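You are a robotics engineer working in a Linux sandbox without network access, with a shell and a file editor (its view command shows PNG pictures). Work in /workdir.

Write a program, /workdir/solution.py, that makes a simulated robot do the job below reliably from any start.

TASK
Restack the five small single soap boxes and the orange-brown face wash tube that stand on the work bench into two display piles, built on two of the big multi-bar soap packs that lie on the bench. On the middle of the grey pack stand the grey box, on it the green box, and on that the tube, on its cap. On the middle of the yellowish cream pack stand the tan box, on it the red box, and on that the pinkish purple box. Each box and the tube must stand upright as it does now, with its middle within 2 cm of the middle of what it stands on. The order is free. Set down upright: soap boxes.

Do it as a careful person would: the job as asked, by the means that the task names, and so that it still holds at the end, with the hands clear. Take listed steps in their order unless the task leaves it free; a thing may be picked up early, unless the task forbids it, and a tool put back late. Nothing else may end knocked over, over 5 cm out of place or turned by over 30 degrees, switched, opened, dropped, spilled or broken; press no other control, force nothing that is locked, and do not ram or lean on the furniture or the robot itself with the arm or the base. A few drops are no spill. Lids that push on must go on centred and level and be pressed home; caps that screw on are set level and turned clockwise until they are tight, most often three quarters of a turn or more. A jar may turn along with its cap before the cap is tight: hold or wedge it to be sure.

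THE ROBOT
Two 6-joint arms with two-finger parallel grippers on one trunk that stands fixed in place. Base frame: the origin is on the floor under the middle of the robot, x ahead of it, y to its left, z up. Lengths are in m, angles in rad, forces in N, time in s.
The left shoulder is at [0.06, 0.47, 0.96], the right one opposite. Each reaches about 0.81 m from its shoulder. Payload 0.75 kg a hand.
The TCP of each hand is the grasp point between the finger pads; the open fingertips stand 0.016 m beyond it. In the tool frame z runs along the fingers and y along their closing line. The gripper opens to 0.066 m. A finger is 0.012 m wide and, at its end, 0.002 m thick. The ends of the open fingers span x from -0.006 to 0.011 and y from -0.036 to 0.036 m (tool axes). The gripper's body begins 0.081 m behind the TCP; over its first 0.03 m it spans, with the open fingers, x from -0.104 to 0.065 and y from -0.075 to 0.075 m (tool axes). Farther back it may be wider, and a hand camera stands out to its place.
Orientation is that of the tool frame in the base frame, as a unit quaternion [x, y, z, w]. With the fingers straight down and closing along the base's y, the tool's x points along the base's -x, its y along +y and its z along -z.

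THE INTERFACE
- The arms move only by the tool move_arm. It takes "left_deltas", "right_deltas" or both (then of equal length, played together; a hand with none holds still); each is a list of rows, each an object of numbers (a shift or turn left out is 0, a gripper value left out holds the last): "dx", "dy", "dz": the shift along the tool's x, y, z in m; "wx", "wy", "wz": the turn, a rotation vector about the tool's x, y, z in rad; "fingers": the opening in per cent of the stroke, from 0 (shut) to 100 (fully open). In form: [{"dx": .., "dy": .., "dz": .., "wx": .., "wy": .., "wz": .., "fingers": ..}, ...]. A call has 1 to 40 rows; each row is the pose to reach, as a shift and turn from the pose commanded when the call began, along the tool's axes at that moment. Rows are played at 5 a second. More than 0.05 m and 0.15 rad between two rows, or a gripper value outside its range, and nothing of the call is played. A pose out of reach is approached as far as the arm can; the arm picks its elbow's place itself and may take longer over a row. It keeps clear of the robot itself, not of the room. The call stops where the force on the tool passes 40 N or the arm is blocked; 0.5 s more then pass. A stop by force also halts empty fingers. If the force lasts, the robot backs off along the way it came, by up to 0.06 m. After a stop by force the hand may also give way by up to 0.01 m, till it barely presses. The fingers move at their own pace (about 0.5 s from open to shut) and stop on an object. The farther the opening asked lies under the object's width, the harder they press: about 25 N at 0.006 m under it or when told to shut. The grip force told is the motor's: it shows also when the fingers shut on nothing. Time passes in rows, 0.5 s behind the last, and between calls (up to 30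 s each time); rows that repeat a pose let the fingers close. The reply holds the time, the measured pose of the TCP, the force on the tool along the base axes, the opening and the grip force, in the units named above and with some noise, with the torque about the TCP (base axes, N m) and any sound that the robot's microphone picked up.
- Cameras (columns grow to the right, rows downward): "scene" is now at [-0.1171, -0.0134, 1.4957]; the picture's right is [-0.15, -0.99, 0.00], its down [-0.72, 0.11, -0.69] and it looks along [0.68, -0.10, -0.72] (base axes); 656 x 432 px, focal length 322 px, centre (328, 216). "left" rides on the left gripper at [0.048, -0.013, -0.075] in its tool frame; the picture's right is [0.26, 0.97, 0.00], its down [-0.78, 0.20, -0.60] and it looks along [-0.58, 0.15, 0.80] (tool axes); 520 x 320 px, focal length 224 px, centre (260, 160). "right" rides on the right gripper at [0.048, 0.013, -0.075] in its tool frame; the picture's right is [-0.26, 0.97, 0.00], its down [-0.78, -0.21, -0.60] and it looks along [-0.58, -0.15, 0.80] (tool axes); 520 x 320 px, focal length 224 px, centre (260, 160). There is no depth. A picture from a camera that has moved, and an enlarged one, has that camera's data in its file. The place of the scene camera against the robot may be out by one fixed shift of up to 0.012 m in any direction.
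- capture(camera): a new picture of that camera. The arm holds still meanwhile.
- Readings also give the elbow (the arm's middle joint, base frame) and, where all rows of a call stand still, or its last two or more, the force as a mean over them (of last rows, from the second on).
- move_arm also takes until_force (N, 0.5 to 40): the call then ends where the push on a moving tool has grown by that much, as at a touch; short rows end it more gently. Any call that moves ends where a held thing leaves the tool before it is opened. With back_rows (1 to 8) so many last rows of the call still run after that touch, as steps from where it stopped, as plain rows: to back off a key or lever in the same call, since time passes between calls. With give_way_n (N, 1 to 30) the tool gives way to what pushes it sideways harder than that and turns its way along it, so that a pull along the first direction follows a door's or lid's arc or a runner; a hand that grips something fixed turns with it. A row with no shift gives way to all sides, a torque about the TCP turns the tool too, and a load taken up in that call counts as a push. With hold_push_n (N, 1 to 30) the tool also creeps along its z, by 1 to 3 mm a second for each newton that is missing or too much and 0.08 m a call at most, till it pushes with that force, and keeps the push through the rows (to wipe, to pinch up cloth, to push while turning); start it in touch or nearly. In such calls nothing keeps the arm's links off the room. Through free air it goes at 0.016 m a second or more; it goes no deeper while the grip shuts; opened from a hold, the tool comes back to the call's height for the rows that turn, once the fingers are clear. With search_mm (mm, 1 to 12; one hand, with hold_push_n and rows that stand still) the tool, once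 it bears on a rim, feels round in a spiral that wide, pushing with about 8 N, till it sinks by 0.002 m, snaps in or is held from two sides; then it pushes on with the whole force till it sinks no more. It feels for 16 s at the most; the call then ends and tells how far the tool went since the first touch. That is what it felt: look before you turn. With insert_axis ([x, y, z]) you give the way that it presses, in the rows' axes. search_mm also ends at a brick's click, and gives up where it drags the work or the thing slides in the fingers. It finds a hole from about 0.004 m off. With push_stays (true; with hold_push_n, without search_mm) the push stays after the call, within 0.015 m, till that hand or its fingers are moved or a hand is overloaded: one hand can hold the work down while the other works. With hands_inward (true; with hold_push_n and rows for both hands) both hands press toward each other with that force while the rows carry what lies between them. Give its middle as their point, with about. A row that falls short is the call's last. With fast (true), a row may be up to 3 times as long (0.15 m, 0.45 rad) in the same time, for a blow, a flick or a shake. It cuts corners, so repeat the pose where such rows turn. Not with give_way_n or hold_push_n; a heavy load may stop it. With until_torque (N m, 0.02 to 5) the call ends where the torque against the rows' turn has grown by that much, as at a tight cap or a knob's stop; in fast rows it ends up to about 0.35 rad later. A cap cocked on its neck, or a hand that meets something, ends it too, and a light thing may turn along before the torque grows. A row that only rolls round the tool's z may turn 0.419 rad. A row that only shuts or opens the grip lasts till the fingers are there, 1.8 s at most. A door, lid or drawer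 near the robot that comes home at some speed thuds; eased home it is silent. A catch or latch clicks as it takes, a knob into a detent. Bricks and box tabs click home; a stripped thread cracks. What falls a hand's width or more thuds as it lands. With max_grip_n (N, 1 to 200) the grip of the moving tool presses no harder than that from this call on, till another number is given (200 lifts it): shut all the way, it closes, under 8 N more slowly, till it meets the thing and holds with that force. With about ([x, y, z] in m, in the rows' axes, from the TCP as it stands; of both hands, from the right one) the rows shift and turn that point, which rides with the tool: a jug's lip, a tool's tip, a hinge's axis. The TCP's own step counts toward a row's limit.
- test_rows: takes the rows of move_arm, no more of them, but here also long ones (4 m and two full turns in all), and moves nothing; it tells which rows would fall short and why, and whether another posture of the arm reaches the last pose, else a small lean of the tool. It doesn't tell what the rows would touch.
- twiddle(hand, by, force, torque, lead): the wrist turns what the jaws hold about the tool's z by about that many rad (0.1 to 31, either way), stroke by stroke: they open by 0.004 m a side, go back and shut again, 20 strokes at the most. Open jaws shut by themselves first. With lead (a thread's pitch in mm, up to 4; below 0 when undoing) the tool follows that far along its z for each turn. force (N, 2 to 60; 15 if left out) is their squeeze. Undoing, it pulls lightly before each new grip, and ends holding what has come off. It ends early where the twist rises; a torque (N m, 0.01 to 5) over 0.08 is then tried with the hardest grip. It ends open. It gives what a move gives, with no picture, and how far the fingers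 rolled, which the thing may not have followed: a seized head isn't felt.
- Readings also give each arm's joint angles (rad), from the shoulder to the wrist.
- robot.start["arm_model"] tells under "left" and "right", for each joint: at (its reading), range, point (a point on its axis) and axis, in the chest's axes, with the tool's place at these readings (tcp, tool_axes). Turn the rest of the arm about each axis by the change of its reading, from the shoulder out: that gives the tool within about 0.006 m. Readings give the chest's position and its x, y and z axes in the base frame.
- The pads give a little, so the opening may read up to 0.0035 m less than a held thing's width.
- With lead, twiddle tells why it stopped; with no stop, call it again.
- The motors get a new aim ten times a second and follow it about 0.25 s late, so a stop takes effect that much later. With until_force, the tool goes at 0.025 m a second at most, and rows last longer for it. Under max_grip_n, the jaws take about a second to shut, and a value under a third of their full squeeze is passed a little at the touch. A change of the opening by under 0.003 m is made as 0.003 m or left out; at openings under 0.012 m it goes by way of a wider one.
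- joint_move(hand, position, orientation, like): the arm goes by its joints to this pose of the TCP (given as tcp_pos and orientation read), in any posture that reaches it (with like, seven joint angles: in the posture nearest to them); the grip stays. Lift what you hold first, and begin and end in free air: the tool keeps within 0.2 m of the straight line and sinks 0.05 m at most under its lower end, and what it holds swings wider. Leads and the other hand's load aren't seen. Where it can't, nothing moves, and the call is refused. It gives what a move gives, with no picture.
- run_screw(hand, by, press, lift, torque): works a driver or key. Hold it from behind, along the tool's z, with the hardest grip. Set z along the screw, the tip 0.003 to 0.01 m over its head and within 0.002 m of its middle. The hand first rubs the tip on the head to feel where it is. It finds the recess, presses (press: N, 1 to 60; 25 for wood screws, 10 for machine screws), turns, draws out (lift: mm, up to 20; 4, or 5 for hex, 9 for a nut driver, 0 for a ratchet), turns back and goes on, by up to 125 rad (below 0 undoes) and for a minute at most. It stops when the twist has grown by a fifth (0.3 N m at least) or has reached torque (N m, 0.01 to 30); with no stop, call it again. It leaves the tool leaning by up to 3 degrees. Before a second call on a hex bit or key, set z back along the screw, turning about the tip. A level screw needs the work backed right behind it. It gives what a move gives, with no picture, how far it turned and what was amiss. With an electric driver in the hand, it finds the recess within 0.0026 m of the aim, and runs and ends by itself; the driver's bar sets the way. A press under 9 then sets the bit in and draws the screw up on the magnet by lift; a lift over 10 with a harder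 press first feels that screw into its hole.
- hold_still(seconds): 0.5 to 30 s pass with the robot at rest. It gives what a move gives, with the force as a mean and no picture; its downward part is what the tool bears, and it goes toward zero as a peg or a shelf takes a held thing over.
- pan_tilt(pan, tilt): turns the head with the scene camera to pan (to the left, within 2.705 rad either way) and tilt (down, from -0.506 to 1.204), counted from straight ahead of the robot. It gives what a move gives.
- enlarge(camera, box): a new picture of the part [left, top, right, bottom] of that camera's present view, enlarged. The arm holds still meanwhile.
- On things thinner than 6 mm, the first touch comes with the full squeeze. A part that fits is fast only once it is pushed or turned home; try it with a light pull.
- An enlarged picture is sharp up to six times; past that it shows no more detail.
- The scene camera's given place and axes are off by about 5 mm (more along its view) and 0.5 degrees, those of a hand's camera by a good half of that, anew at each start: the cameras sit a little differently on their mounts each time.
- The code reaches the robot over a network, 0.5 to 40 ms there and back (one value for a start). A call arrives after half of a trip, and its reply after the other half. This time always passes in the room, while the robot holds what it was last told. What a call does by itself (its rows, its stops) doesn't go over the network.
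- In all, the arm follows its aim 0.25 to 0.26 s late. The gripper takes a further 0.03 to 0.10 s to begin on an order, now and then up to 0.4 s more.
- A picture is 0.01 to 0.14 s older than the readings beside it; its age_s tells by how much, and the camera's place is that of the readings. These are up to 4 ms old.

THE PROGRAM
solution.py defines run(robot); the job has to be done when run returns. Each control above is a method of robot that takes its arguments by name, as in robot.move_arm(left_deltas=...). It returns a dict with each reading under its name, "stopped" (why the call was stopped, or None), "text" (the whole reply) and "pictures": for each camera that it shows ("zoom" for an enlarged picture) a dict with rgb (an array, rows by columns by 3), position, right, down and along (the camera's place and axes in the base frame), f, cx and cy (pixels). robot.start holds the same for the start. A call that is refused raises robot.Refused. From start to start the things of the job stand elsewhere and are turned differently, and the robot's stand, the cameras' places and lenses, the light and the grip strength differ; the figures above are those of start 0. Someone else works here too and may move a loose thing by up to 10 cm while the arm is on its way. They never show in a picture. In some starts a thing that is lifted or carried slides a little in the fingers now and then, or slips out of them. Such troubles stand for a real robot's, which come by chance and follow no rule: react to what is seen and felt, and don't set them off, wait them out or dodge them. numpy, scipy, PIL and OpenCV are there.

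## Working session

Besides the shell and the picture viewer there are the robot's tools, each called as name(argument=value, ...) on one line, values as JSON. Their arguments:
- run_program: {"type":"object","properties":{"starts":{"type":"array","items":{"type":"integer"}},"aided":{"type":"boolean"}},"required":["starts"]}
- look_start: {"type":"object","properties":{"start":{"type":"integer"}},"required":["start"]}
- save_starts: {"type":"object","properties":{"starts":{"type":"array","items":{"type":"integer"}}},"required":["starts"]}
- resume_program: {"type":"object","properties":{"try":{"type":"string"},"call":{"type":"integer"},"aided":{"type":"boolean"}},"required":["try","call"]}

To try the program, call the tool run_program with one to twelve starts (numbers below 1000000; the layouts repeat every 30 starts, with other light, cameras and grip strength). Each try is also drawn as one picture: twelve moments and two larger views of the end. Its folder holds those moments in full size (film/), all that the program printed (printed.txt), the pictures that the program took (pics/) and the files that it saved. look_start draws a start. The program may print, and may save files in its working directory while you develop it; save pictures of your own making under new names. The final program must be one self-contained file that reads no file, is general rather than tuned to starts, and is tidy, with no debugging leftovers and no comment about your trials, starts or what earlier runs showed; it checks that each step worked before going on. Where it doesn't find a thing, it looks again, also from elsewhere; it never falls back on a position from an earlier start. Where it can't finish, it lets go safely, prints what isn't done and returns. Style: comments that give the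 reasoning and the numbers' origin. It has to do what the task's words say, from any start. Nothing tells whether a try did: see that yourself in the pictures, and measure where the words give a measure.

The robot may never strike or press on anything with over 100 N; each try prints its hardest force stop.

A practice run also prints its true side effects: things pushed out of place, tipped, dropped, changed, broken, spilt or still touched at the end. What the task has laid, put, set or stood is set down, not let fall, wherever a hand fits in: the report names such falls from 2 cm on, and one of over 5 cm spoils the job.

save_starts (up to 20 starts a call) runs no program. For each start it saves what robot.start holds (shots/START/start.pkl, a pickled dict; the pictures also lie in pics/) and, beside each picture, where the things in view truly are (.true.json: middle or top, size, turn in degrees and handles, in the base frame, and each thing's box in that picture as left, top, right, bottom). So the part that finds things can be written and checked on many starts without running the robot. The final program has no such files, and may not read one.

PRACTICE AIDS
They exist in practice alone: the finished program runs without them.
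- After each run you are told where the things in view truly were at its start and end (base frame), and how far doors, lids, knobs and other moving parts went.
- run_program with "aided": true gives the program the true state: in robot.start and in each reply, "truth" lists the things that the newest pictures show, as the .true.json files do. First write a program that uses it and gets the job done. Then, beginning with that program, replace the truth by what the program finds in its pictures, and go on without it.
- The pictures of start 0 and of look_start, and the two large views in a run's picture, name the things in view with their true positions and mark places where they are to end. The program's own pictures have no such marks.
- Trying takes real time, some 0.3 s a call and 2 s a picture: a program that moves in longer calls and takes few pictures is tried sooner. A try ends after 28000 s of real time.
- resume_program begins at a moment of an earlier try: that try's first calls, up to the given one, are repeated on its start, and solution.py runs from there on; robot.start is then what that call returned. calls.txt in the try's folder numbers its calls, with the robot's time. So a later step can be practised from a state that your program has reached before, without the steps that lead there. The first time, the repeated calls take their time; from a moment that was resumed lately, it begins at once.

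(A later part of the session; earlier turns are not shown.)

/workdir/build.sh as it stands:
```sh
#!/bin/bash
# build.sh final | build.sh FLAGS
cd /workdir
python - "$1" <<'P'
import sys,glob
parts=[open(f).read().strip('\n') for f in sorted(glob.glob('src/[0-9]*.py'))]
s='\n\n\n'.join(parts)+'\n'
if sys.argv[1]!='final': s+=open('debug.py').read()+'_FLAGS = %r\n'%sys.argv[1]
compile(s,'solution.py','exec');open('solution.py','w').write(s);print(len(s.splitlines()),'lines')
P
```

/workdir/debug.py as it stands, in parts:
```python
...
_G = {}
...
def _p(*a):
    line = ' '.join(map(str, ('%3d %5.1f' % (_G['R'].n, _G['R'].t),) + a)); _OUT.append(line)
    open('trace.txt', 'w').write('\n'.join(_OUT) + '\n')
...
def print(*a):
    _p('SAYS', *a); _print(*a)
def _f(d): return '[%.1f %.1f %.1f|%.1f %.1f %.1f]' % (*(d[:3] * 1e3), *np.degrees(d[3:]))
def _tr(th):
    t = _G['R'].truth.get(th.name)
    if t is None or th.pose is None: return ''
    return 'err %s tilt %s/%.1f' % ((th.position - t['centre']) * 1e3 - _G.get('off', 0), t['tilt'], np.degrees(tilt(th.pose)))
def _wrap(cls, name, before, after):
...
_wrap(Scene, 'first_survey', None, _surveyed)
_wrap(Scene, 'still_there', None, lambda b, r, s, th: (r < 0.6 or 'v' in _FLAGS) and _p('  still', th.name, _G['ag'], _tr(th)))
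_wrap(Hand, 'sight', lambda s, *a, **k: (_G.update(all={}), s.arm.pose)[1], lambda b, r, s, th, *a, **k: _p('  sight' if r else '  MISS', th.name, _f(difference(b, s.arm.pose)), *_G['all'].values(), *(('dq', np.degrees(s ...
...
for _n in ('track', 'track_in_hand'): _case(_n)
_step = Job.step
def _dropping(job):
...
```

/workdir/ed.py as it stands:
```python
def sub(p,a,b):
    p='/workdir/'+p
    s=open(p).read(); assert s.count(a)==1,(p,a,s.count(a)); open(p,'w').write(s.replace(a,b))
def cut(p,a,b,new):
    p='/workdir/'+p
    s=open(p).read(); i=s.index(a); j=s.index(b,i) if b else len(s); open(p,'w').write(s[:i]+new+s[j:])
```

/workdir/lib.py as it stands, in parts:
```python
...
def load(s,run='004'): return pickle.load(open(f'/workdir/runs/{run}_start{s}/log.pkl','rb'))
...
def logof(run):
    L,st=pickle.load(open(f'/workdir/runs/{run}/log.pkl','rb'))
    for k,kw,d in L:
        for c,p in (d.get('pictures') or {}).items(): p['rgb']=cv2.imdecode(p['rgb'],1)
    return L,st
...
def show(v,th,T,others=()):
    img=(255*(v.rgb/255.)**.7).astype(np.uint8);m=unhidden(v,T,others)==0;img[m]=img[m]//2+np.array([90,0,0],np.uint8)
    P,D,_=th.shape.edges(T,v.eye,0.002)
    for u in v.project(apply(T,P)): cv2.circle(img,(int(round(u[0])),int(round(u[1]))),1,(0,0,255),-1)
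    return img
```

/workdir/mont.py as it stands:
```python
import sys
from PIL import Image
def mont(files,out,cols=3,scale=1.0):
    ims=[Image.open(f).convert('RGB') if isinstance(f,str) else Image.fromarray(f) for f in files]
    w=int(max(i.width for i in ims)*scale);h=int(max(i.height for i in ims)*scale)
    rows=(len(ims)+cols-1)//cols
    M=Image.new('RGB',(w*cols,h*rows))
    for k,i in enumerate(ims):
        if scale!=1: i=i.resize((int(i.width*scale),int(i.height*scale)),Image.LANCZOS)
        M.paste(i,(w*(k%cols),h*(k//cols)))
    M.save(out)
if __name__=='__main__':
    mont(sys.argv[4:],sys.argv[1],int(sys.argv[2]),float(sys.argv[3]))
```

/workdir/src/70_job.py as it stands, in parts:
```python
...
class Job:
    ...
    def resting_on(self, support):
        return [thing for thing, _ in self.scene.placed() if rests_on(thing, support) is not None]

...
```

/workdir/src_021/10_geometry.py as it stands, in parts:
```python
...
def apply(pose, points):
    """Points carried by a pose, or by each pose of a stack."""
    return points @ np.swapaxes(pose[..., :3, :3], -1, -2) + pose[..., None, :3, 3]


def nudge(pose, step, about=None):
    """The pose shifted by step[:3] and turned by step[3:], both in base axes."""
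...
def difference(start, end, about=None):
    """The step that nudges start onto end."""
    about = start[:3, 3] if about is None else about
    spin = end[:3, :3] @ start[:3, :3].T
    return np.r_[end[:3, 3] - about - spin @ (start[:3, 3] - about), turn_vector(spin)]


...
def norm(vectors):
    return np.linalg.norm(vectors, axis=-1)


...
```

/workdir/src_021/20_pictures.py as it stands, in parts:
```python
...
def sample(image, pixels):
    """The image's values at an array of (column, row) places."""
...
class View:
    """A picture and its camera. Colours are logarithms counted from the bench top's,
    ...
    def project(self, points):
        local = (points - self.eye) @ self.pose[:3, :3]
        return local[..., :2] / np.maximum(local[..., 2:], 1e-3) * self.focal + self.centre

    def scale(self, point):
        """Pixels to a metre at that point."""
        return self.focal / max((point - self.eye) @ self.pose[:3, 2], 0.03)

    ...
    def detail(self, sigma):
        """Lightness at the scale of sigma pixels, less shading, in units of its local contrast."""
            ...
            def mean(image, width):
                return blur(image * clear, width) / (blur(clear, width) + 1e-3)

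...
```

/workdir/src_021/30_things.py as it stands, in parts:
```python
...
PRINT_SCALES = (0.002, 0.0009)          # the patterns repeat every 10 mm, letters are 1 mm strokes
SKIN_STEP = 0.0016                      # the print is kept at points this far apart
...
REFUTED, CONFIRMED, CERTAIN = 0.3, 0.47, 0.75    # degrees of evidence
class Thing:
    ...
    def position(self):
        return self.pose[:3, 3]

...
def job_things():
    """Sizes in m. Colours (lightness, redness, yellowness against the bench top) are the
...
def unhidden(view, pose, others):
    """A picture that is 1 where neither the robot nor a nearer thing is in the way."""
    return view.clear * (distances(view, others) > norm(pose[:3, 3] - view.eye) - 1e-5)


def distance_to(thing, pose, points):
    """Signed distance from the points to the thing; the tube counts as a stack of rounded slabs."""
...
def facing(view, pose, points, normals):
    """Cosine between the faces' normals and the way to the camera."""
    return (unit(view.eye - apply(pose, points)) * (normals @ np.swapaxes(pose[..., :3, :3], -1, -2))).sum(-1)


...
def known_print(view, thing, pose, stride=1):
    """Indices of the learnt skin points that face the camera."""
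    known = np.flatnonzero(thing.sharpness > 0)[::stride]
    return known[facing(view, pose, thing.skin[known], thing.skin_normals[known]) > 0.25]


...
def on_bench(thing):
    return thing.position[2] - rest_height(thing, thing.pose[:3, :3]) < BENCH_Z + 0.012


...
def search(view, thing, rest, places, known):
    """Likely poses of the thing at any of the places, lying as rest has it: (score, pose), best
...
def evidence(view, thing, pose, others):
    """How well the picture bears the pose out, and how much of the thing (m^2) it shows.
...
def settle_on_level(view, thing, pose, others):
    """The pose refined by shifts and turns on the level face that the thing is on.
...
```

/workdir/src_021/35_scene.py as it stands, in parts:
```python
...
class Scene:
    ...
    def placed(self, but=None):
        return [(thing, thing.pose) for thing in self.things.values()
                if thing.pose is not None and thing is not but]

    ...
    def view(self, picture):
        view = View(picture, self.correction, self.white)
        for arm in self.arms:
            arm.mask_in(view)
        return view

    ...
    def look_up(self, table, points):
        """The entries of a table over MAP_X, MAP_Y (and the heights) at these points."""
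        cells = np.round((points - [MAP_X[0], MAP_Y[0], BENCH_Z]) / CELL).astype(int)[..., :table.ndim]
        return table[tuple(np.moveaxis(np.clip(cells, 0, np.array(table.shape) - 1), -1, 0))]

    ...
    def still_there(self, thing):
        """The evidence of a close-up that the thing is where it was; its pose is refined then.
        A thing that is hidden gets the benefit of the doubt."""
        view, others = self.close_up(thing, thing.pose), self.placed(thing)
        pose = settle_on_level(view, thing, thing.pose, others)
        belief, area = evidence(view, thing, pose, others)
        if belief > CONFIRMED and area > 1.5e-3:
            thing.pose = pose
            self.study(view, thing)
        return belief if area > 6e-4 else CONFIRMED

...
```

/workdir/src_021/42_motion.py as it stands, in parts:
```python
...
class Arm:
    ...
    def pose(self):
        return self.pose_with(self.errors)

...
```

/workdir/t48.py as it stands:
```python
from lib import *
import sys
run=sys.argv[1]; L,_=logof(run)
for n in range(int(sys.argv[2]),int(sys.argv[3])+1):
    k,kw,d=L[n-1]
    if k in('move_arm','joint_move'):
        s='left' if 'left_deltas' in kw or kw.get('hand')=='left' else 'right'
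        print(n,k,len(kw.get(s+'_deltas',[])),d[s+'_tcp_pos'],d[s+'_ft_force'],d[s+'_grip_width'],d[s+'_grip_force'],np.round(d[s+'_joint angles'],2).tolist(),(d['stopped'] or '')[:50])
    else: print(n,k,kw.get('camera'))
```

```bash
cd /workdir; export OMP_NUM_THREADS=1 OPENBLAS_NUM_THREADS=1; cat > t50.py <<'E'
from lib import *
th=job_things()['grey box']
for nrm in np.unique(np.round(th.skin_normals),axis=0): print(nrm, (np.abs(th.skin_normals-nrm).sum(1)<.1).sum()*SKIN_STEP**2*1e4)
E
python t50.py; grep -n "def surface" -A22 src/10_geometry.py; sed -n 42,72p runs/023_start93/trace.txt | cut -c1-150; sed -n 110,149p runs/023_start101/trace.txt | grep -v TROUBLE | cut -c1-150;  python t48.py 023_start101 370 377
```

```text
[-1.  0.  0.] 23.552
[ 0. -1.  0.] 57.343999999999994
[ 0.  0. -1.] 32.9728
[0. 0. 1.] 32.9728
[0. 1. 0.] 57.343999999999994
[1. 0. 0.] 23.552
148:    def surface(self, step):
149-        """Points about a step apart on the four-sided faces, and their normals."""
150-        points, normals = [], []
151-        for face, normal in zip(self.faces, self.normals):
152-            if len(face) == 4:
153-                counts = [max(1, int(round(norm(face[k] - face[0]) / step))) for k in (1, 3)]
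154-                s, t = grid(*[(np.arange(c) + 0.5) / c for c in counts]).T[..., None]
155-                points.append((1 - t) * ((1 - s) * face[0] + s * face[1])
156-                              + t * ((1 - s) * face[3] + s * face[2]))
157-                normals.append(np.tile(normal, (len(s), 1)))
158-        return np.concatenate(points), np.concatenate(normals)
159-
160-
161-def cuboid(*size):
162-    corners = [(1, 1), (-1, 1), (-1, -1), (1, -1)]
163-    return Shape(np.array([[(x, y, z) for x, y in corners] for z in (-1, 1)]) * size / 2)
164-
165-
166-# The tube's elliptic sections as fitted to its outline: height over the foot of the cap,
167-# half the width along the crimp (its x) and half the thickness across it (its y).
168-CAP = 0.018         # the cap's height
169-TUBE_SECTIONS = np.array([(0.0, 0.0212, 0.0212), (CAP, 0.0218, 0.0218), (0.05, 0.0237, 0.0207),
170-                          (0.08, 0.0258, 0.017), (0.11, 0.028, 0.0115), (0.14, 0.0302, 0.0062),
163 165.3 PICK left green box lean 53 head 90 [ 0.  0. 12.] 0.066
167 169.4   sight green box [-0.2 -0.2 -0.4|0.0 -0.0 0.0] greex0.89/24
170 172.2   sight green box [-0.2 -0.3 -0.1|0.0 -0.0 -0.0] greex1.18/18
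172 173.8   sight green box [-0.1 -0.1 -0.3|-0.0 -0.0 -0.0] greex1.13/17
174 175.1   load [-0.2 -0.3 -0.2|-0.0 0.1 -0.2] b1.09 a17 w36.4 err [0.5 0.9 0. ] tilt 0/0.2
176 176.9   load [0.2 0.3 0.2|0.0 0.0 -0.0] b1.12 a17 w36.4 err [0.4 1.2 0.2] tilt 0/0.2
178 183.0   load [-0.1 -0.9 -0.1|-0.0 0.1 0.0] b1.12 a17 w36.4 err [0.5 0.1 0.2] tilt 2/0.9
180 185.9   load [0.3 0.0 1.0|0.0 0.6 -0.0] b1.04 a17 w36.4 err [-0.7 -0.4  1.5] tilt 1/1.1
182 185.9 PUT [ 609.4  156.2 1004.5]
183 185.9   watch [0.2 0.3 -0.1|0.1 -0.2 0.0] b0.99 a27 err [-0.5 -0.1  1.4] tilt 1/1.1 [ 609.   156.8 1057.4]
188 191.3   load [-0.1 0.3 -0.0|-0.0 -0.2 0.0] b1.04 a17 w36.4 err [ 0.4 -0.1  1.2] tilt 1/0.2
189 191.3   watch [-0.0 0.1 -0.1|0.1 -0.1 -0.0] b1.00 a23 err [ 0.3 -0.   1.1] tilt 1/0.3 [ 609.8  155.8 1025.1]
194 195.7   load [0.2 0.0 -0.1|-0.0 0.1 0.0] b1.03 a17 w36.4 err [-0.3 -0.2  0.9] tilt 1/0.1
196 195.7   still grey box b0.23 a73 err [ 1.   0.3 -0.5] tilt 0/0.0
196 195.7 TROUBLE in put the grey box is no longer where it was b0.23 a73
196 195.7 SAYS Trouble: the grey box is no longer where it was.
197 195.7   load [1.0 0.2 0.5|0.0 1.0 -0.0] b1.02 a17 w36.4 err [-0.3  0.3  0.8] tilt 1/1.1
204 195.7   still grey box b0.21 a74 err [ 1.   0.3 -0.5] tilt 0/0.0
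232 195.7   find grey box 1.03 known err [ 1.7  0.5 -1.3] tilt 0/0.0 [0.615, 0.161, 0.941] 0
234 217.3   load [-1.2 -0.6 -1.0|-0.0 -1.6 0.0] b1.05 a16 w36.4 err [-0.6 -0.3  2. ] tilt 2/2.0
236 217.3 PUT [ 610.2  156.3 1003.7]
237 217.3   watch [-0.1 -0.1 -0.3|0.1 -0.1 -0.0] b1.04 a20 err [-0.7 -0.4  1.7] tilt 2/2.0 [ 610.8  156.4 1063.7]
243 223.9   load [0.1 0.2 0.0|0.0 0.3 -0.0] b1.05 a17 w36.4 err [-0.   0.3  0.8] tilt 0/0.6
244 223.9   watch [0.2 0.1 -0.2|0.1 -0.1 0.0] b0.95 a27 err [0.1 0.3 0.7] tilt 0/0.5 [ 609.7  156.2 1022.7]
247 226.3   load [-0.1 -0.2 0.3|0.0 0.1 -0.0] b1.06 a17 w36.4 err [-0.1 -0.7  0.8] tilt 0/0.1
250 226.3   watch [-0.5 0.0 0.2|0.0 -0.0 -0.0] b0.91 a27 err [-0.5 -0.6  1. ] tilt 0/0.1 [ 610.   157.2 1010. ]
252 229.2   letgo [0.6 -0.5 2.4|-0.4 -0.5 0.1]
267 237.4 plan tan box -> tan box 7.3 48
272 248.6   sight tan box [0.9 -0.2 -1.1|0.1 0.1 0.1] tan x1.23/57 red x1.02/28 purpx0.50/58 creak0.79/138 dq [-0.2  0.4 -0.6  1.3  2.4  2.7] [-1.2 -7
272 248.6 PICK left tan box lean 60 head -90 [18.  0.  0.] 0.066
277 252.5   sight tan box [0.1 0.9 -1.0|0.1 0.0 0.1] tan x1.09/24
366 360.1 PICK left tube lean 14 head 104 [  0.  -6. -12.] 0.066
369 364.0   sight tube [0.1 -0.0 0.1|-0.0 -0.0 -0.0] tubee1.17/37
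371 365.8   sight tube [0.1 -0.1 0.2|-0.0 -0.0 -0.0] tubee1.24/37
373 367.4   sight tube [0.0 -0.1 0.1|-0.0 -0.0 -0.0] tubee1.13/39
375 368.8   load [-0.5 -0.6 0.8|0.4 -0.1 0.0] b1.05 a42 w50.4 err [1.2 0.5 0.2] tilt 94/95.9
376 371.2 !! stopped stopped in row 6 (left hand): the held thing left the tool; the commanded pose is now the measured one
377 371.9 SAYS Trouble: the left arm fell short (stopped in row 6 (left hand): the held thing left the tool; the commanded pose is now the measured on
395 380.6   find tube 1.57 known err [ 0.4 -0.4  1.1] tilt 95/96.0 [0.446, 0.408, 0.866] 95
395 380.6 plan tube -> tube 12.5 48
398 392.3   sight tube [-0.1 -0.0 0.0|-0.0 0.0 -0.0] tubee0.87/91 dq [-0.8 -0.   0.2  1.2  1.8  1.6] [ 3.8 -0.1  0.3 -0.1  0.1 -0.1]
398 392.3 PICK left tube lean 13 head 105 [  0.  -6. -12.] 0.066
401 396.1   sight tube [0.1 -0.0 0.1|-0.0 -0.0 -0.0] tubee1.17/35
403 397.9   sight tube [0.1 -0.0 0.1|-0.0 -0.0 -0.0] tubee1.23/37
406 400.6   sight tube [-0.0 -0.1 0.1|-0.0 0.0 -0.0] tubee1.14/37
408 402.0   load [-1.0 -1.7 0.9|0.7 -0.1 0.1] b1.06 a42 w50.7 err [1.7 0.7 0. ] tilt 94/95.8
409 404.8 !! stopped stopped in row 6 (left hand): the held thing left the tool; the commanded pose is now the measured one
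410 405.5 SAYS Trouble: the left arm fell short (stopped in row 6 (left hand): the held thing left the tool; the commanded pose is now the measured on
427 414.2   find tube 1.55 known err [-0.1 -0.4  1. ] tilt 95/96.1 [0.442, 0.411, 0.866] 95
427 414.2 plan tube -> tube 15.5 48
430 425.2   sight tube [-0.2 -0.0 0.0|-0.0 0.0 -0.0] tubee0.85/88 dq [-0.8 -0.   0.2  1.2  1.8  1.6] [ 3.8 -0.1  0.6 -0.1  0.1 -0.1]
430 425.2 PICK left tube lean 14 head 112 [  0.  -6. -12.] 0.066
433 429.0   sight tube [0.2 0.1 0.0|0.0 -0.0 -0.0] tubee1.16/36
435 430.9   sight tube [0.1 -0.0 0.1|0.0 -0.0 -0.0] tubee1.22/37
437 432.7   sight tube [0.0 -0.1 -0.0|0.0 0.0 -0.0] tubee1.12/37
439 434.5   load [-0.7 -1.3 1.4|0.2 -0.1 0.0] b1.07 a54 w50.1 err [ 1.9  0.3 -0.5] tilt 95/96.0
441 436.7   load [-0.0 -0.0 0.2|-0.1 -0.0 -0.0] b0.95 a59 w50.1 err [ 1.1  0.8 -0.6] tilt 94/95.6
443 445.3   load [2.1 0.1 -3.3|1.3 -2.4 0.1] b0.93 a84 w50.1 err [-1.5  0.1  2.4] tilt 15/13.3
445 448.6   load [0.0 -0.1 0.9|-0.8 1.3 -0.3] b0.91 a85 w50.1 err [-0.9  0.8  1.3] tilt 2/1.5
448 448.6 PUT [ 522.3  141.8 1121.5]
448 448.6   watch [0.0 0.0 0.0|-0.0 -0.0 0.0] b0.88 a61 err [-0.9  0.8  2.3] tilt 2/1.5 [ 522.1  141.4 1176.3]
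453 454.4   load [0.3 0.0 0.1|0.9 -0.1 0.0] b0.94 a80 w50.1 err [-0.6  0.1  1.4] tilt 1/0.2
453 454.4   watch [0.0 0.0 0.0|0.0 0.0 0.0] b0.94 a80 err [-0.6  0.1  1.4] tilt 1/0.2 [ 521.4  140.8 1141.4]
455 456.3   load [-1.0 -0.0 0.2|0.1 -0.2 -0.1] b0.91 a79 w50.1 err [-0.6  0.5  2.1] tilt 1/0.4
458 456.3   watch [0.0 0.0 0.0|-0.0 -0.0 -0.0] b0.89 a60 err [-0.6  0.5  3.1] tilt 1/0.4 [ 521.4  141.2 1129.1]
460 460.0   letgo [-0.1 -0.1 3.0|-0.2 -0.7 -0.1]
475 468.7 SAYS Both piles stand.
370 move_arm 4 [0.4406, 0.4063, 0.9134] [1.9, 1.2, 6.6] 0.066 0.1 [0.05, 0.12, 0.0, 1.95, 0.28, 0.97, 1.77] 
371 capture left
372 move_arm 5 [0.4439, 0.3965, 0.8755] [2.5, 0.8, 6.9] 0.066 0.0 [0.07, 0.2, 0.0, 1.98, 0.31, 0.85, 1.75] 
373 capture left
374 move_arm 2 [0.4437, 0.3965, 0.875] [-7.3, 1.1, 3.9] 0.0504 33.2 [0.07, 0.2, 0.0, 1.98, 0.31, 0.85, 1.75] 
375 enlarge scene
376 move_arm 6 [0.4446, 0.3957, 0.91] [-3.9, 0.6, -1.9] 0.0 24.5 [0.08, 0.14, 0.0, 1.93, 0.28, 0.96, 1.8] stopped in row 6 (left hand): the held thing left 
377 joint_move 0 [0.4439, 0.3956, 0.9108] [-9.3, 1.1, -4.7] 0.0 24.3 [0.08, 0.14, 0.0, 1.93, 0.28, 0.97, 1.8] 
```

```bash
cd /workdir; python - <<'E'
from ed import *
sub('debug.py',"_step = Job.step","""_EV = []
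def _keep(b, r, view, thing, pose, others):
    if thing.is_box and thing.pose is not None and r[0] < 0.62 and r[1] > 4e-3 and view.focal > 600 and len(_EV) < 12:
        _EV.append((_G['R'].n, r, view.pose.copy(), view.white, np.packbits(view.clear > 0), thing.name, thing.print.copy(), thing.sharpness.copy(), pose, thing.pose, [(o.name, w) for o, w in others]))
        _pk.dump(_EV, open('ev.pkl', 'wb'))
_wrap(globals(), 'evidence', None, _keep)
_step = Job.step""")
E
./build.sh xdt
```

```text
2147 lines
```

run_program(starts=[93,84], aided=true)

```text
start 93: the program ran to its end; ended at 507 s after 528 calls; force stops 0; side effects: none; picture: runs/024_start93/film.png
truly, at the start (base frame, m): menthol soap box middle [0.476, 0.185, 0.882], turned 90.0 degrees; dusty rose soap pack middle [0.614, 0.162, 0.879], turned 100.0 degrees; shea soap box middle [0.457, -0.073, 0.882], turned 90.0 degrees; dusty lemon soap pack middle [0.606, -0.03, 0.878], turned 113.0 degrees; aloe soap box middle [0.527, 0.428, 0.882], turned 90.0 degrees; tulsi soap box middle [0.421, -0.224, 0.882], turned 90.0 degrees; honey soap box middle [0.605, -0.274, 0.882], turned 90.0 degrees; clay face wash tube middle [0.614, 0.511, 0.935], turned -14.0 degrees
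truly, at the end (base frame, m): menthol soap box middle [0.613, 0.161, 0.941], turned 115.0 degrees; dusty rose soap pack middle [0.614, 0.162, 0.879], turned 100.0 degrees; shea soap box middle [0.604, -0.029, 0.938], turned -119.0 degrees; dusty lemon soap pack middle [0.606, -0.03, 0.878], turned 113.0 degrees; aloe soap box middle [0.617, 0.16, 1.005], turned 116.0 degrees; tulsi soap box middle [0.609, -0.029, 1.002], turned 61.0 degrees; honey soap box middle [0.614, -0.028, 1.066], turned 54.0 degrees; clay face wash tube middle [0.62, 0.159, 1.122], turned 4.0 degrees
truly, parts that move: stamp's sprung foot slides from 0 (shut) to 12 (open) mm: -0 at the start, -0 to -0 on the way, -0 at the end; scan key slides from 0 (shut) to 2 (open) mm: -0 at the start, -0 to -0 on the way, -0 at the end; spray bottle trigger turns from 0 (shut) to 20 (open) degrees: -0 at the start, -0 to -0 on the way, -0 at the end; label printer lid turns from 0 (shut) to 105 (open) degrees: -0 at the start, -0 to -0 on the way, -0 at the end; top pedestal drawer slides from 0 (shut) to 455 (open) mm: 0 at the start, 0 to 0 on the way, 0 at the end; print key slides from 0 (shut) to 2 (open) mm: -0 at the start, -0 to -0 on the way, -0 at the end; kitchen scale tare button slides from 0 (shut) to 2 (open) mm: -0 at the start, -0 to -0 on the way, -0 at the end
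Both piles stand.

start 84: the program ran to its end; ended at 448 s after 490 calls; force stops 0; side effects: none; picture: runs/024_start84/film.png
truly, at the start (base frame, m): menthol soap box middle [0.369, 0.105, 0.882], turned 90.0 degrees; dusty rose soap pack middle [0.589, 0.122, 0.879], turned -21.0 degrees; shea soap box middle [0.374, -0.098, 0.882], turned 90.0 degrees; dusty lemon soap pack middle [0.495, -0.106, 0.878], turned 47.0 degrees; aloe soap box middle [0.471, 0.129, 0.882], turned 90.0 degrees; tulsi soap box middle [0.432, -0.306, 0.882], turned 90.0 degrees; honey soap box middle [0.529, -0.315, 0.882], turned 90.0 degrees; clay face wash tube middle [0.439, 0.356, 0.935], turned -144.0 degrees
truly, at the end (base frame, m): menthol soap box middle [0.59, 0.121, 0.941], turned 106.0 degrees; dusty rose soap pack middle [0.589, 0.122, 0.879], turned -21.0 degrees; shea soap box middle [0.497, -0.104, 0.938], turned 92.0 degrees; dusty lemon soap pack middle [0.495, -0.106, 0.878], turned 47.0 degrees; aloe soap box middle [0.594, 0.12, 1.005], turned 114.0 degrees; tulsi soap box middle [0.5, -0.103, 1.002], turned -95.0 degrees; honey soap box middle [0.504, -0.103, 1.066], turned 84.0 degrees; clay face wash tube middle [0.601, 0.122, 1.122], turned -169.0 degrees
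truly, parts that move: stamp's sprung foot slides from 0 (shut) to 12 (open) mm: -0 at the start, -0 to -0 on the way, -0 at the end; scan key slides from 0 (shut) to 2 (open) mm: -0 at the start, -0 to -0 on the way, -0 at the end; spray bottle trigger turns from 0 (shut) to 20 (open) degrees: -0 at the start, -0 to -0 on the way, -0 at the end; kitchen scale tare button slides from 0 (shut) to 2 (open) mm: -0 at the start, -0 to -0 on the way, -0 at the end; print key slides from 0 (shut) to 2 (open) mm: -0 at the start, -0 to -0 on the way, -0 at the end; top pedestal drawer slides from 0 (shut) to 455 (open) mm: 0 at the start, 0 to 0 on the way, 0 at the end
Trouble: the grey box is no longer where it was.
Both piles stand.
```

```bash
cd /workdir; export OMP_NUM_THREADS=1 OPENBLAS_NUM_THREADS=1; cat > t51.py <<'E'
from lib import *
import sys
ims=[]
for run in sys.argv[1:]:
  L,_=logof(run)
  for n,r,vp,white,clear,name,pr,sh,pose,stored,others in pickle.load(open(f'runs/{run}/ev.pkl','rb')):
    TH=job_things(); th=TH[name]; th.print,th.sharpness=pr,sh
    p=L[n-1][2]['pictures']['zoom']; v=View(p,white=white); v.pose=vp; v.rgb=p['rgb']; v.clear=np.unpackbits(clear).reshape(v.size[::-1]).astype(np.float32)
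    others=[(TH[k],w) for k,w in others]
    print(run,n,name,np.round(r,4),np.round(evidence(v,th,stored,others),4),np.round(difference(stored,pose)*1e3,1))
    if r[0]>0.6 or np.abs(pose-stored).max()>0.1: continue
    free=unhidden(v,pose,others); k=known_print(v,th,pose); px=v.project(apply(pose,th.skin[k])); seen=sample(free,px)>.5
    for lev in (1,0):
      val=sample(v.detail(PRINT_SCALES[lev]*v.scale(pose[:3,3])),px)
      for nrm in np.unique(np.round(th.skin_normals[k]),axis=0):
        m=(np.abs(th.skin_normals[k]-nrm).sum(1)<.1)&seen
        if m.sum()>5: print('   ',lev,nrm,'area %.0f corr %.2f sharp %.0f (now %.0f) rms %.2f %.2f'%(m.sum()*SKIN_STEP**2*1e4,np.corrcoef(val[m],pr[k][m,lev])[0,1],sh[k][m].mean(),v.scale(pose[:3,3])*facing(v,pose,th.skin[k][m],th.skin_normals[k][m]).mean(),val[m].std(),pr[k][m,lev].std()))
    if len(ims)<6:
      ims.append(show(v,th,pose,others)[100:330,200:456]); im=np.full(v.rgb.shape,128,np.uint8)
      for u,x in zip(px,pr[k,1]): cv2.circle(im,(int(u[0]),int(u[1])),2,[int(np.clip(128+70*x,0,255))]*3,-1)
      ims.append(im[100:330,200:456]); ims.append(np.dstack([np.clip(128+70*v.detail(PRINT_SCALES[1]*v.scale(pose[:3,3])),0,255).astype(np.uint8)]*3)[100:330,200:456])
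mont(ims,'pics/a.png',3,2)
E
ls runs/024*/ev.pkl; python t51.py 024_start84 2>&1 | head -70
```

```text
runs/024_start84/ev.pkl
024_start84 250 grey box [0.1869 0.0071] [0.5447 0.0067] [-4.3 -0.8  0.   0.  -0.  -3.3]
    1 [0. 0. 1.] area 14 corr 0.25 sharp 1450 (now 987) rms 0.99 0.95
    1 [0. 1. 0.] area 57 corr 0.22 sharp 1125 (now 1285) rms 0.79 0.81
    0 [0. 0. 1.] area 14 corr 0.48 sharp 1450 (now 987) rms 1.09 0.58
    0 [0. 1. 0.] area 57 corr 0.55 sharp 1125 (now 1285) rms 0.76 0.76
024_start84 258 grey box [0.1903 0.007 ] [0.5538 0.0066] [-4.2 -0.8  0.   0.  -0.  -5.7]
    1 [0. 0. 1.] area 13 corr 0.26 sharp 1451 (now 987) rms 1.02 0.95
    1 [0. 1. 0.] area 57 corr 0.22 sharp 1125 (now 1285) rms 0.79 0.81
    0 [0. 0. 1.] area 13 corr 0.47 sharp 1451 (now 987) rms 1.12 0.57
    0 [0. 1. 0.] area 57 corr 0.55 sharp 1125 (now 1285) rms 0.76 0.76
```

```bash
cd /workdir; export OMP_NUM_THREADS=1 OPENBLAS_NUM_THREADS=1; python - <<'E'
from ed import *
sub('src/35_scene.py','''        pose = settle_on_level(view, thing, thing.pose, others)
        belief, area = evidence(view, thing, pose, others)
        if belief > CONFIRMED and area > 1.5e-3:
''','''        # With its top hidden, the fit may slide onto the edge of what hides it.
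        poses = thing.pose, settle_on_level(view, thing, thing.pose, others)
        belief, area, pose = max(((*evidence(view, thing, pose, others), pose) for pose in poses),
                                 key=lambda result: result[0])
        if belief > CONFIRMED and area > 1.5e-3:
''')
sub('debug.py',"lambda b, r, s, th: (r < 0.6 or 'v' in _FLAGS) and _p('  still', th.name, _G['ag'], _tr(th)))","lambda b, r, s, th: (r < 0.6 or 'v' in _FLAGS) and _p('  still', th.name, _G['ag'], 'r%.2f' % r, _tr(th)))")
sub('debug.py',"_wrap(globals(), 'evidence', None, _keep)\n","")
E
./build.sh x
```

```text
2148 lines
```

run_program(starts=[84,104,112,122,123,125], aided=true)

```text
start 84: the program ran to its end; ended at 333 s after 363 calls; force stops 0; side effects: none; picture: runs/025_start84/film.png
truly, at the start (base frame, m): menthol soap box middle [0.369, 0.105, 0.882], turned 90.0 degrees; dusty rose soap pack middle [0.589, 0.122, 0.879], turned -21.0 degrees; shea soap box middle [0.374, -0.098, 0.882], turned 90.0 degrees; dusty lemon soap pack middle [0.495, -0.106, 0.878], turned 47.0 degrees; aloe soap box middle [0.471, 0.129, 0.882], turned 90.0 degrees; tulsi soap box middle [0.432, -0.306, 0.882], turned 90.0 degrees; honey soap box middle [0.529, -0.315, 0.882], turned 90.0 degrees; clay face wash tube middle [0.439, 0.356, 0.935], turned -144.0 degrees
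truly, at the end (base frame, m): menthol soap box middle [0.589, 0.122, 0.941], turned 122.0 degrees; dusty rose soap pack middle [0.589, 0.122, 0.879], turned -21.0 degrees; shea soap box middle [0.498, -0.104, 0.938], turned 92.0 degrees; dusty lemon soap pack middle [0.495, -0.106, 0.878], turned 47.0 degrees; aloe soap box middle [0.592, 0.121, 1.005], turned 129.0 degrees; tulsi soap box middle [0.501, -0.103, 1.002], turned 92.0 degrees; honey soap box middle [0.504, -0.104, 1.066], turned 92.0 degrees; clay face wash tube middle [0.595, 0.12, 1.122], turned 113.0 degrees
truly, parts that move: stamp's sprung foot slides from 0 (shut) to 12 (open) mm: -0 at the start, -0 to -0 on the way, -0 at the end; scan key slides from 0 (shut) to 2 (open) mm: -0 at the start, -0 to -0 on the way, -0 at the end; kitchen scale tare button slides from 0 (shut) to 2 (open) mm: -0 at the start, -0 to -0 on the way, -0 at the end; print key slides from 0 (shut) to 2 (open) mm: -0 at the start, -0 to -0 on the way, -0 at the end; top pedestal drawer slides from 0 (shut) to 455 (open) mm: 0 at the start, 0 to 0 on the way, 0 at the end; spray bottle trigger turns from 0 (shut) to 20 (open) degrees: -0 at the start, -0 to -0 on the way, -0 at the end
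Both piles stand.

start 104: the program ran to its end; ended at 384 s after 395 calls; force stops 0; side effects: none; picture: runs/025_start104/film.png
truly, at the start (base frame, m): menthol soap box middle [0.399, 0.17, 0.882], turned 90.0 degrees; dusty rose soap pack middle [0.491, 0.131, 0.879], turned -10.0 degrees; shea soap box middle [0.372, -0.119, 0.882], turned 90.0 degrees; dusty lemon soap pack middle [0.483, -0.113, 0.878], turned -84.0 degrees; aloe soap box middle [0.34, 0.306, 0.882], turned 90.0 degrees; tulsi soap box middle [0.319, -0.183, 0.882], turned 90.0 degrees; honey soap box middle [0.495, -0.38, 0.882], turned 90.0 degrees; clay face wash tube middle [0.451, 0.512, 0.935], turned 121.0 degrees
truly, at the end (base frame, m): menthol soap box middle [0.493, 0.131, 0.941], turned 132.0 degrees; dusty rose soap pack middle [0.491, 0.131, 0.879], turned -10.0 degrees; shea soap box middle [0.485, -0.111, 0.938], turned 51.0 degrees; dusty lemon soap pack middle [0.483, -0.113, 0.878], turned -84.0 degrees; aloe soap box middle [0.494, 0.13, 1.005], turned 125.0 degrees; tulsi soap box middle [0.485, -0.111, 1.002], turned 52.0 degrees; honey soap box middle [0.488, -0.111, 1.066], turned 60.0 degrees; clay face wash tube middle [0.495, 0.129, 1.122], turned 101.0 degrees
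truly, parts that move: stamp's sprung foot slides from 0 (shut) to 12 (open) mm: -0 at the start, -0 to -0 on the way, -0 at the end; print key slides from 0 (shut) to 2 (open) mm: -0 at the start, -0 to -0 on the way, -0 at the end; label printer lid turns from 0 (shut) to 105 (open) degrees: -0 at the start, -0 to -0 on the way, -0 at the end; scan key slides from 0 (shut) to 2 (open) mm: -0 at the start, -0 to -0 on the way, -0 at the end; top pedestal drawer slides from 0 (shut) to 455 (open) mm: 0 at the start, 0 to 0 on the way, 0 at the end; kitchen scale tare button slides from 0 (shut) to 2 (open) mm: -0 at the start, -0 to -0 on the way, -0 at the end
Both piles stand.

start 112: the program ran to its end; ended at 360 s after 362 calls; force stops 0; side effects: none; picture: runs/025_start112/film.png
truly, at the start (base frame, m): menthol soap box middle [0.449, 0.151, 0.882], turned 90.0 degrees; dusty rose soap pack middle [0.595, 0.264, 0.879], turned -16.0 degrees; shea soap box middle [0.458, -0.019, 0.882], turned 90.0 degrees; dusty lemon soap pack middle [0.605, 0.008, 0.878], turned -23.0 degrees; aloe soap box middle [0.472, 0.397, 0.882], turned 90.0 degrees; tulsi soap box middle [0.619, -0.275, 0.882], turned 90.0 degrees; honey soap box middle [0.458, -0.227, 0.882], turned 90.0 degrees; clay face wash tube middle [0.5, 0.481, 0.935], turned -1.0 degrees
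truly, at the end (base frame, m): menthol soap box middle [0.596, 0.263, 0.941], turned 105.0 degrees; dusty rose soap pack middle [0.595, 0.264, 0.879], turned -16.0 degrees; shea soap box middle [0.607, 0.006, 0.938], turned 127.0 degrees; dusty lemon soap pack middle [0.605, 0.008, 0.878], turned -23.0 degrees; aloe soap box middle [0.598, 0.262, 1.005], turned -75.0 degrees; tulsi soap box middle [0.608, 0.007, 1.002], turned 53.0 degrees; honey soap box middle [0.613, 0.008, 1.066], turned 53.0 degrees; clay face wash tube middle [0.602, 0.264, 1.122], turned 31.0 degrees
truly, parts that move: stamp's sprung foot slides from 0 (shut) to 12 (open) mm: -0 at the start, -0 to -0 on the way, -0 at the end; scan key slides from 0 (shut) to 2 (open) mm: -0 at the start, -0 to -0 on the way, -0 at the end; spray bottle trigger turns from 0 (shut) to 20 (open) degrees: -0 at the start, -0 to -0 on the way, -0 at the end; kitchen scale tare button slides from 0 (shut) to 2 (open) mm: -0 at the start, -0 to -0 on the way, -0 at the end; print key slides from 0 (shut) to 2 (open) mm: -0 at the start, -0 to -0 on the way, -0 at the end; label printer lid turns from 0 (shut) to 105 (open) degrees: -0 at the start, -0 to -0 on the way, -0 at the end; top pedestal drawer slides from 0 (shut) to 455 (open) mm: 0 at the start, 0 to 0 on the way, 0 at the end
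Both piles stand.

start 122: the program ran to its end; ended at 430 s after 450 calls; force stops 0; side effects: none; picture: runs/025_start122/film.png
truly, at the start (base frame, m): menthol soap box middle [0.384, 0.163, 0.882], turned 90.0 degrees; dusty rose soap pack middle [0.464, 0.139, 0.879], turned -178.0 degrees; shea soap box middle [0.366, -0.171, 0.882], turned 90.0 degrees; dusty lemon soap pack middle [0.566, -0.114, 0.878], turned 148.0 degrees; aloe soap box middle [0.472, 0.335, 0.882], turned 90.0 degrees; tulsi soap box middle [0.521, -0.26, 0.882], turned 90.0 degrees; honey soap box middle [0.559, -0.367, 0.882], turned 90.0 degrees; clay face wash tube middle [0.579, 0.169, 0.935], turned -14.0 degrees
truly, at the end (base frame, m): menthol soap box middle [0.464, 0.137, 0.941], turned -65.0 degrees; dusty rose soap pack middle [0.465, 0.139, 0.879], turned -178.0 degrees; shea soap box middle [0.568, -0.113, 0.938], turned 66.0 degrees; dusty lemon soap pack middle [0.566, -0.114, 0.878], turned 148.0 degrees; aloe soap box middle [0.466, 0.138, 1.005], turned -58.0 degrees; tulsi soap box middle [0.571, -0.113, 1.002], turned -114.0 degrees; honey soap box middle [0.574, -0.114, 1.066], turned -130.0 degrees; clay face wash tube middle [0.467, 0.138, 1.122], turned -4.0 degrees
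truly, parts that move: stamp's sprung foot slides from 0 (shut) to 12 (open) mm: -0 at the start, -0 to -0 on the way, -0 at the end; scan key slides from 0 (shut) to 2 (open) mm: -0 at the start, -0 to -0 on the way, -0 at the end; kitchen scale tare button slides from 0 (shut) to 2 (open) mm: -0 at the start, -0 to -0 on the way, -0 at the end; print key slides from 0 (shut) to 2 (open) mm: -0 at the start, -0 to -0 on the way, -0 at the end; top pedestal drawer slides from 0 (shut) to 455 (open) mm: 0 at the start, 0 to 0 on the way, 0 at the end
Both piles stand.

start 123: the program ran to its end; ended at 392 s after 401 calls; force stops 0; side effects: none; picture: runs/025_start123/film.png
truly, at the start (base frame, m): menthol soap box middle [0.476, 0.185, 0.882], turned 90.0 degrees; dusty rose soap pack middle [0.614, 0.162, 0.879], turned 100.0 degrees; shea soap box middle [0.457, -0.073, 0.882], turned 90.0 degrees; dusty lemon soap pack middle [0.606, -0.03, 0.878], turned 113.0 degrees; aloe soap box middle [0.527, 0.428, 0.882], turned 90.0 degrees; tulsi soap box middle [0.421, -0.224, 0.882], turned 90.0 degrees; honey soap box middle [0.605, -0.274, 0.882], turned 90.0 degrees; clay face wash tube middle [0.614, 0.511, 0.935], turned -14.0 degrees
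truly, at the end (base frame, m): menthol soap box middle [0.614, 0.16, 0.941], turned 122.0 degrees; dusty rose soap pack middle [0.614, 0.162, 0.879], turned 100.0 degrees; shea soap box middle [0.606, -0.029, 0.938], turned -119.0 degrees; dusty lemon soap pack middle [0.606, -0.03, 0.878], turned 113.0 degrees; aloe soap box middle [0.616, 0.159, 1.005], turned -57.0 degrees; tulsi soap box middle [0.61, -0.028, 1.002], turned 62.0 degrees; honey soap box middle [0.615, -0.028, 1.066], turned 54.0 degrees; clay face wash tube middle [0.617, 0.159, 1.122], turned -48.0 degrees
truly, parts that move: stamp's sprung foot slides from 0 (shut) to 12 (open) mm: -0 at the start, -0 to -0 on the way, -0 at the end; scan key slides from 0 (shut) to 2 (open) mm: -0 at the start, -0 to -0 on the way, -0 at the end; spray bottle trigger turns from 0 (shut) to 20 (open) degrees: -0 at the start, -0 to -0 on the way, -0 at the end; top pedestal drawer slides from 0 (shut) to 455 (open) mm: 0 at the start, 0 to 0 on the way, 0 at the end; print key slides from 0 (shut) to 2 (open) mm: -0 at the start, -0 to -0 on the way, -0 at the end; kitchen scale tare button slides from 0 (shut) to 2 (open) mm: -0 at the start, -0 to -0 on the way, -0 at the end; label printer lid turns from 0 (shut) to 105 (open) degrees: -0 at the start, -0 to -0 on the way, -0 at the end
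Both piles stand.

start 125: the program ran to its end; ended at 413 s after 428 calls; force stops 0; side effects: none; picture: runs/025_start125/film.png
truly, at the start (base frame, m): menthol soap box middle [0.384, 0.073, 0.882], turned 90.0 degrees; dusty rose soap pack middle [0.497, -0.039, 0.879], turned 121.0 degrees; shea soap box middle [0.308, -0.195, 0.882], turned 90.0 degrees; dusty lemon soap pack middle [0.5, -0.17, 0.878], turned 90.0 degrees; aloe soap box middle [0.354, 0.197, 0.882], turned 90.0 degrees; tulsi soap box middle [0.515, -0.344, 0.882], turned 90.0 degrees; honey soap box middle [0.385, -0.48, 0.882], turned 90.0 degrees; clay face wash tube middle [0.444, 0.366, 0.935], turned -105.0 degrees
truly, at the end (base frame, m): menthol soap box middle [0.498, -0.039, 0.941], turned 69.0 degrees; dusty rose soap pack middle [0.497, -0.039, 0.879], turned 122.0 degrees; shea soap box middle [0.502, -0.169, 0.938], turned 76.0 degrees; dusty lemon soap pack middle [0.5, -0.17, 0.878], turned 90.0 degrees; aloe soap box middle [0.5, -0.039, 1.005], turned -58.0 degrees; tulsi soap box middle [0.506, -0.169, 1.002], turned 68.0 degrees; honey soap box middle [0.51, -0.171, 1.066], turned -105.0 degrees; clay face wash tube middle [0.5, -0.04, 1.122], turned 115.0 degrees
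truly, parts that move: stamp's sprung foot slides from 0 (shut) to 12 (open) mm: -0 at the start, -0 to -0 on the way, -0 at the end; label printer lid turns from 0 (shut) to 105 (open) degrees: -0 at the start, -0 to -0 on the way, -0 at the end; kitchen scale tare button slides from 0 (shut) to 2 (open) mm: -0 at the start, -0 to -0 on the way, -0 at the end; scan key slides from 0 (shut) to 2 (open) mm: -0 at the start, -0 to -0 on the way, -0 at the end; print key slides from 0 (shut) to 2 (open) mm: -0 at the start, -0 to -0 on the way, -0 at the end; top pedestal drawer slides from 0 (shut) to 455 (open) mm: 0 at the start, 0 to 0 on the way, 0 at the end; spray bottle trigger turns from 0 (shut) to 20 (open) degrees: -0 at the start, -0 to -0 on the way, -0 at the end
Both piles stand.
```

```bash
cd /workdir; python - <<'E'
import re,glob,numpy as np
for f in sorted(glob.glob('runs/*/trace.txt')):
    for l in open(f):
        m=re.search(r'truth: (.*) moved (\[.*?\]) -> (\[.*?\]) yaw (\S+) tilt (\S+)',l)
        if m:
            a,b=np.array(eval(m[2])),np.array(eval(m[3]))
            if abs(a[2]-b[2])<.003 and np.linalg.norm(a-b)>.015 and m[5]=='0': print(f,l.strip()[:140])
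E
grep -il "someone\|moved by" runs/*/*.txt | head; ls runs/025_start125; sed -n 60,179p src/10_geometry.py
```

```text
runs/011_start11/trace.txt 57  52.9 !! truth: grey pack moved [0.523, 0.144, 0.879] -> [0.588, 0.187, 0.879] yaw -79.0->-63.0 tilt 0
runs/015_start44/trace.txt 96 113.8 !! truth: grey pack moved [0.491, 0.131, 0.879] -> [0.562, 0.131, 0.879] yaw -10.0->-14.0 tilt 0
calls.txt
cases.pkl
film
film.png
log.pkl
pics
printed.txt
solution.py
trace.txt


def nudge(pose, step, about=None):
    """The pose shifted by step[:3] and turned by step[3:], both in base axes."""
    step = np.asarray(step, float)
    about = pose[:3, 3] if about is None else about
    spin = turn(step[..., 3:])
    out = np.broadcast_to(pose, step.shape[:-1] + (4, 4)).copy()
    out[..., :3, :3] = spin @ pose[:3, :3]
    out[..., :3, 3] = about + spin @ (pose[:3, 3] - about) + step[..., :3]
    return out


def shifted(pose, shift):
    return frame(pose[:3, 3] + shift, pose[:3, :3])


def difference(start, end, about=None):
    """The step that nudges start onto end."""
    about = start[:3, 3] if about is None else about
    spin = end[:3, :3] @ start[:3, :3].T
    return np.r_[end[:3, 3] - about - spin @ (start[:3, 3] - about), turn_vector(spin)]


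def tilt(pose):
    """The angle by which the pose's z is off the vertical."""
    return np.arccos(np.clip(pose[2, 2], -1, 1))


def norm(vectors):
    return np.linalg.norm(vectors, axis=-1)


def unit(vectors):
    return vectors / np.maximum(norm(vectors), 1e-12)[..., None]


def bearing(vector):
    """The angle of a vector from the base's x, seen from above."""
    return np.arctan2(vector[1], vector[0])


def grid(*axes):
    """Every combination of the values, one to a row."""
    return np.stack(np.meshgrid(*axes, indexing="ij"), -1).reshape(-1, len(axes))


def span(reach, step):
    """Values from -reach to reach, a step apart."""
    count = int(round(reach / step))
    return np.arange(-count, count + 1) * step


class Shape:
    """A solid lofted through level rings of corners, with its middle at the origin.
    The ring numbered seam shows as an edge although the surface is smooth there."""

    def __init__(self, rings, seam=None):
        rings = np.asarray(rings, float)
        levels, n = rings.shape[:2]
        self.corners = rings.reshape(-1, 3)
        self.half = np.abs(self.corners).max(0)
        faces = [[i * n + j, i * n + (j + 1) % n, (i + 1) * n + (j + 1) % n, (i + 1) * n + j]
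                 for i in range(levels - 1) for j in range(n)]
        faces += [list(range(n))[::-1], list(range((levels - 1) * n, levels * n))]
        self.faces = [self.corners[face] for face in faces]
        self.middles = np.array([face.mean(0) for face in self.faces])
        self.normals = unit(np.array([np.cross(face, np.roll(face, -1, 0)).sum(0)
                                      for face in self.faces]))
        beside = {}
        for index, face in enumerate(faces):
            for a, b in zip(face, np.roll(face, -1)):
                beside.setdefault((min(a, b), max(a, b)), []).append(index)
        self.ends, self.beside = np.array(list(beside)), np.array(list(beside.values()))
        cosines = np.prod(self.normals[self.beside], axis=1).sum(1)
        self.sharp = (cosines < 0.5) | (self.ends // n == seam).all(1)

    def edges(self, pose, eye, step):
        """Points along the edges seen from eye, their directions, and which are outline."""
        eye = (eye - pose[:3, 3]) @ pose[:3, :3]
        first, second = (((eye - self.middles) * self.normals).sum(1) > 0)[self.beside].T
        seen = np.flatnonzero((first != second) | (first & second & self.sharp))
        a, b = np.moveaxis(self.corners[self.ends[seen]], 1, 0)
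        counts = np.maximum(1, np.round(norm(b - a) / step)).astype(int)
        edge = np.repeat(np.arange(len(seen)), counts)
        share = np.concatenate([(np.arange(count) + 0.5) / count for count in counts])
        return a[edge] + share[:, None] * (b - a)[edge], unit(b - a)[edge], (first != second)[seen][edge]

    def surface(self, step):
        """Points about a step apart on the four-sided faces, and their normals."""
        points, normals = [], []
        for face, normal in zip(self.faces, self.normals):
            if len(face) == 4:
                counts = [max(1, int(round(norm(face[k] - face[0]) / step))) for k in (1, 3)]
                s, t = grid(*[(np.arange(c) + 0.5) / c for c in counts]).T[..., None]
                points.append((1 - t) * ((1 - s) * face[0] + s * face[1])
                              + t * ((1 - s) * face[3] + s * face[2]))
                normals.append(np.tile(normal, (len(s), 1)))
        return np.concatenate(points), np.concatenate(normals)


def cuboid(*size):
    corners = [(1, 1), (-1, 1), (-1, -1), (1, -1)]
    return Shape(np.array([[(x, y, z) for x, y in corners] for z in (-1, 1)]) * size / 2)


# The tube's elliptic sections as fitted to its outline: height over the foot of the cap,
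# half the width along the crimp (its x) and half the thickness across it (its y).
CAP = 0.018         # the cap's height
TUBE_SECTIONS = np.array([(0.0, 0.0212, 0.0212), (CAP, 0.0218, 0.0218), (0.05, 0.0237, 0.0207),
                          (0.08, 0.0258, 0.017), (0.11, 0.028, 0.0115), (0.14, 0.0302, 0.0062),
                          (0.17, 0.0322, 0.001)])


def tube_shape():
    angles = np.arange(24) * np.pi / 12
    return Shape([np.c_[a * np.cos(angles), b * np.sin(angles), np.full(24, z - 0.085)]
                  for z, a, b in TUBE_SECTIONS], seam=1)
```

```bash
cd /workdir; python - <<'E'
from ed import *
sub('debug.py',"_step = Job.step","""def _meddle(job, steps):
    if 'w' not in _FLAGS: return
    rng = _G.setdefault('rng', np.random.default_rng(int(abs(job.scene.things['tube'].position[0]) * 1e7)))
    if _G.get('just') or _G.get('count', 0) >= 5: _G['just'] = False; return
    pool = [t for _, a, b in steps for t in (a, b) if t.pose is not None and on_bench(t) and not job.resting_on(t)]
    packs = [t for t in pool if t.is_pack]
    if packs and rng.random() < 0.6: pool = packs
    for th in pool if not packs or len(pool) > 2 else pool:
      for _ in range(60):
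        a = rng.uniform(0, 6.3); P = nudge(th.pose, np.r_[rng.uniform(0.02, 0.1) * np.array([np.cos(a), np.sin(a), 0]), 0, 0, rng.uniform(-0.3, 0.3)])
        pts = apply(P, th.spots)
        if P[0, 3] < 0.3 or P[0, 3] > 0.62 or job.scene.look_up(job.scene.clutter, pts).min() < 0.01 or min(distance_to(o, w, pts).min() for o, w in job.scene.placed(th)) < 0.02: continue
        _p('MEDDLE', th.name, _f(difference(th.pose, P))); th.pose = P; _G['just'] = True; _G['count'] = _G.get('count', 0) + 1; break
      if _G.get('just') and rng.random() < 0.5: break
_wrap(Job, 'fetch', _meddle, None)
_step = Job.step""")
E
./build.sh xw
```

```text
2163 lines
```

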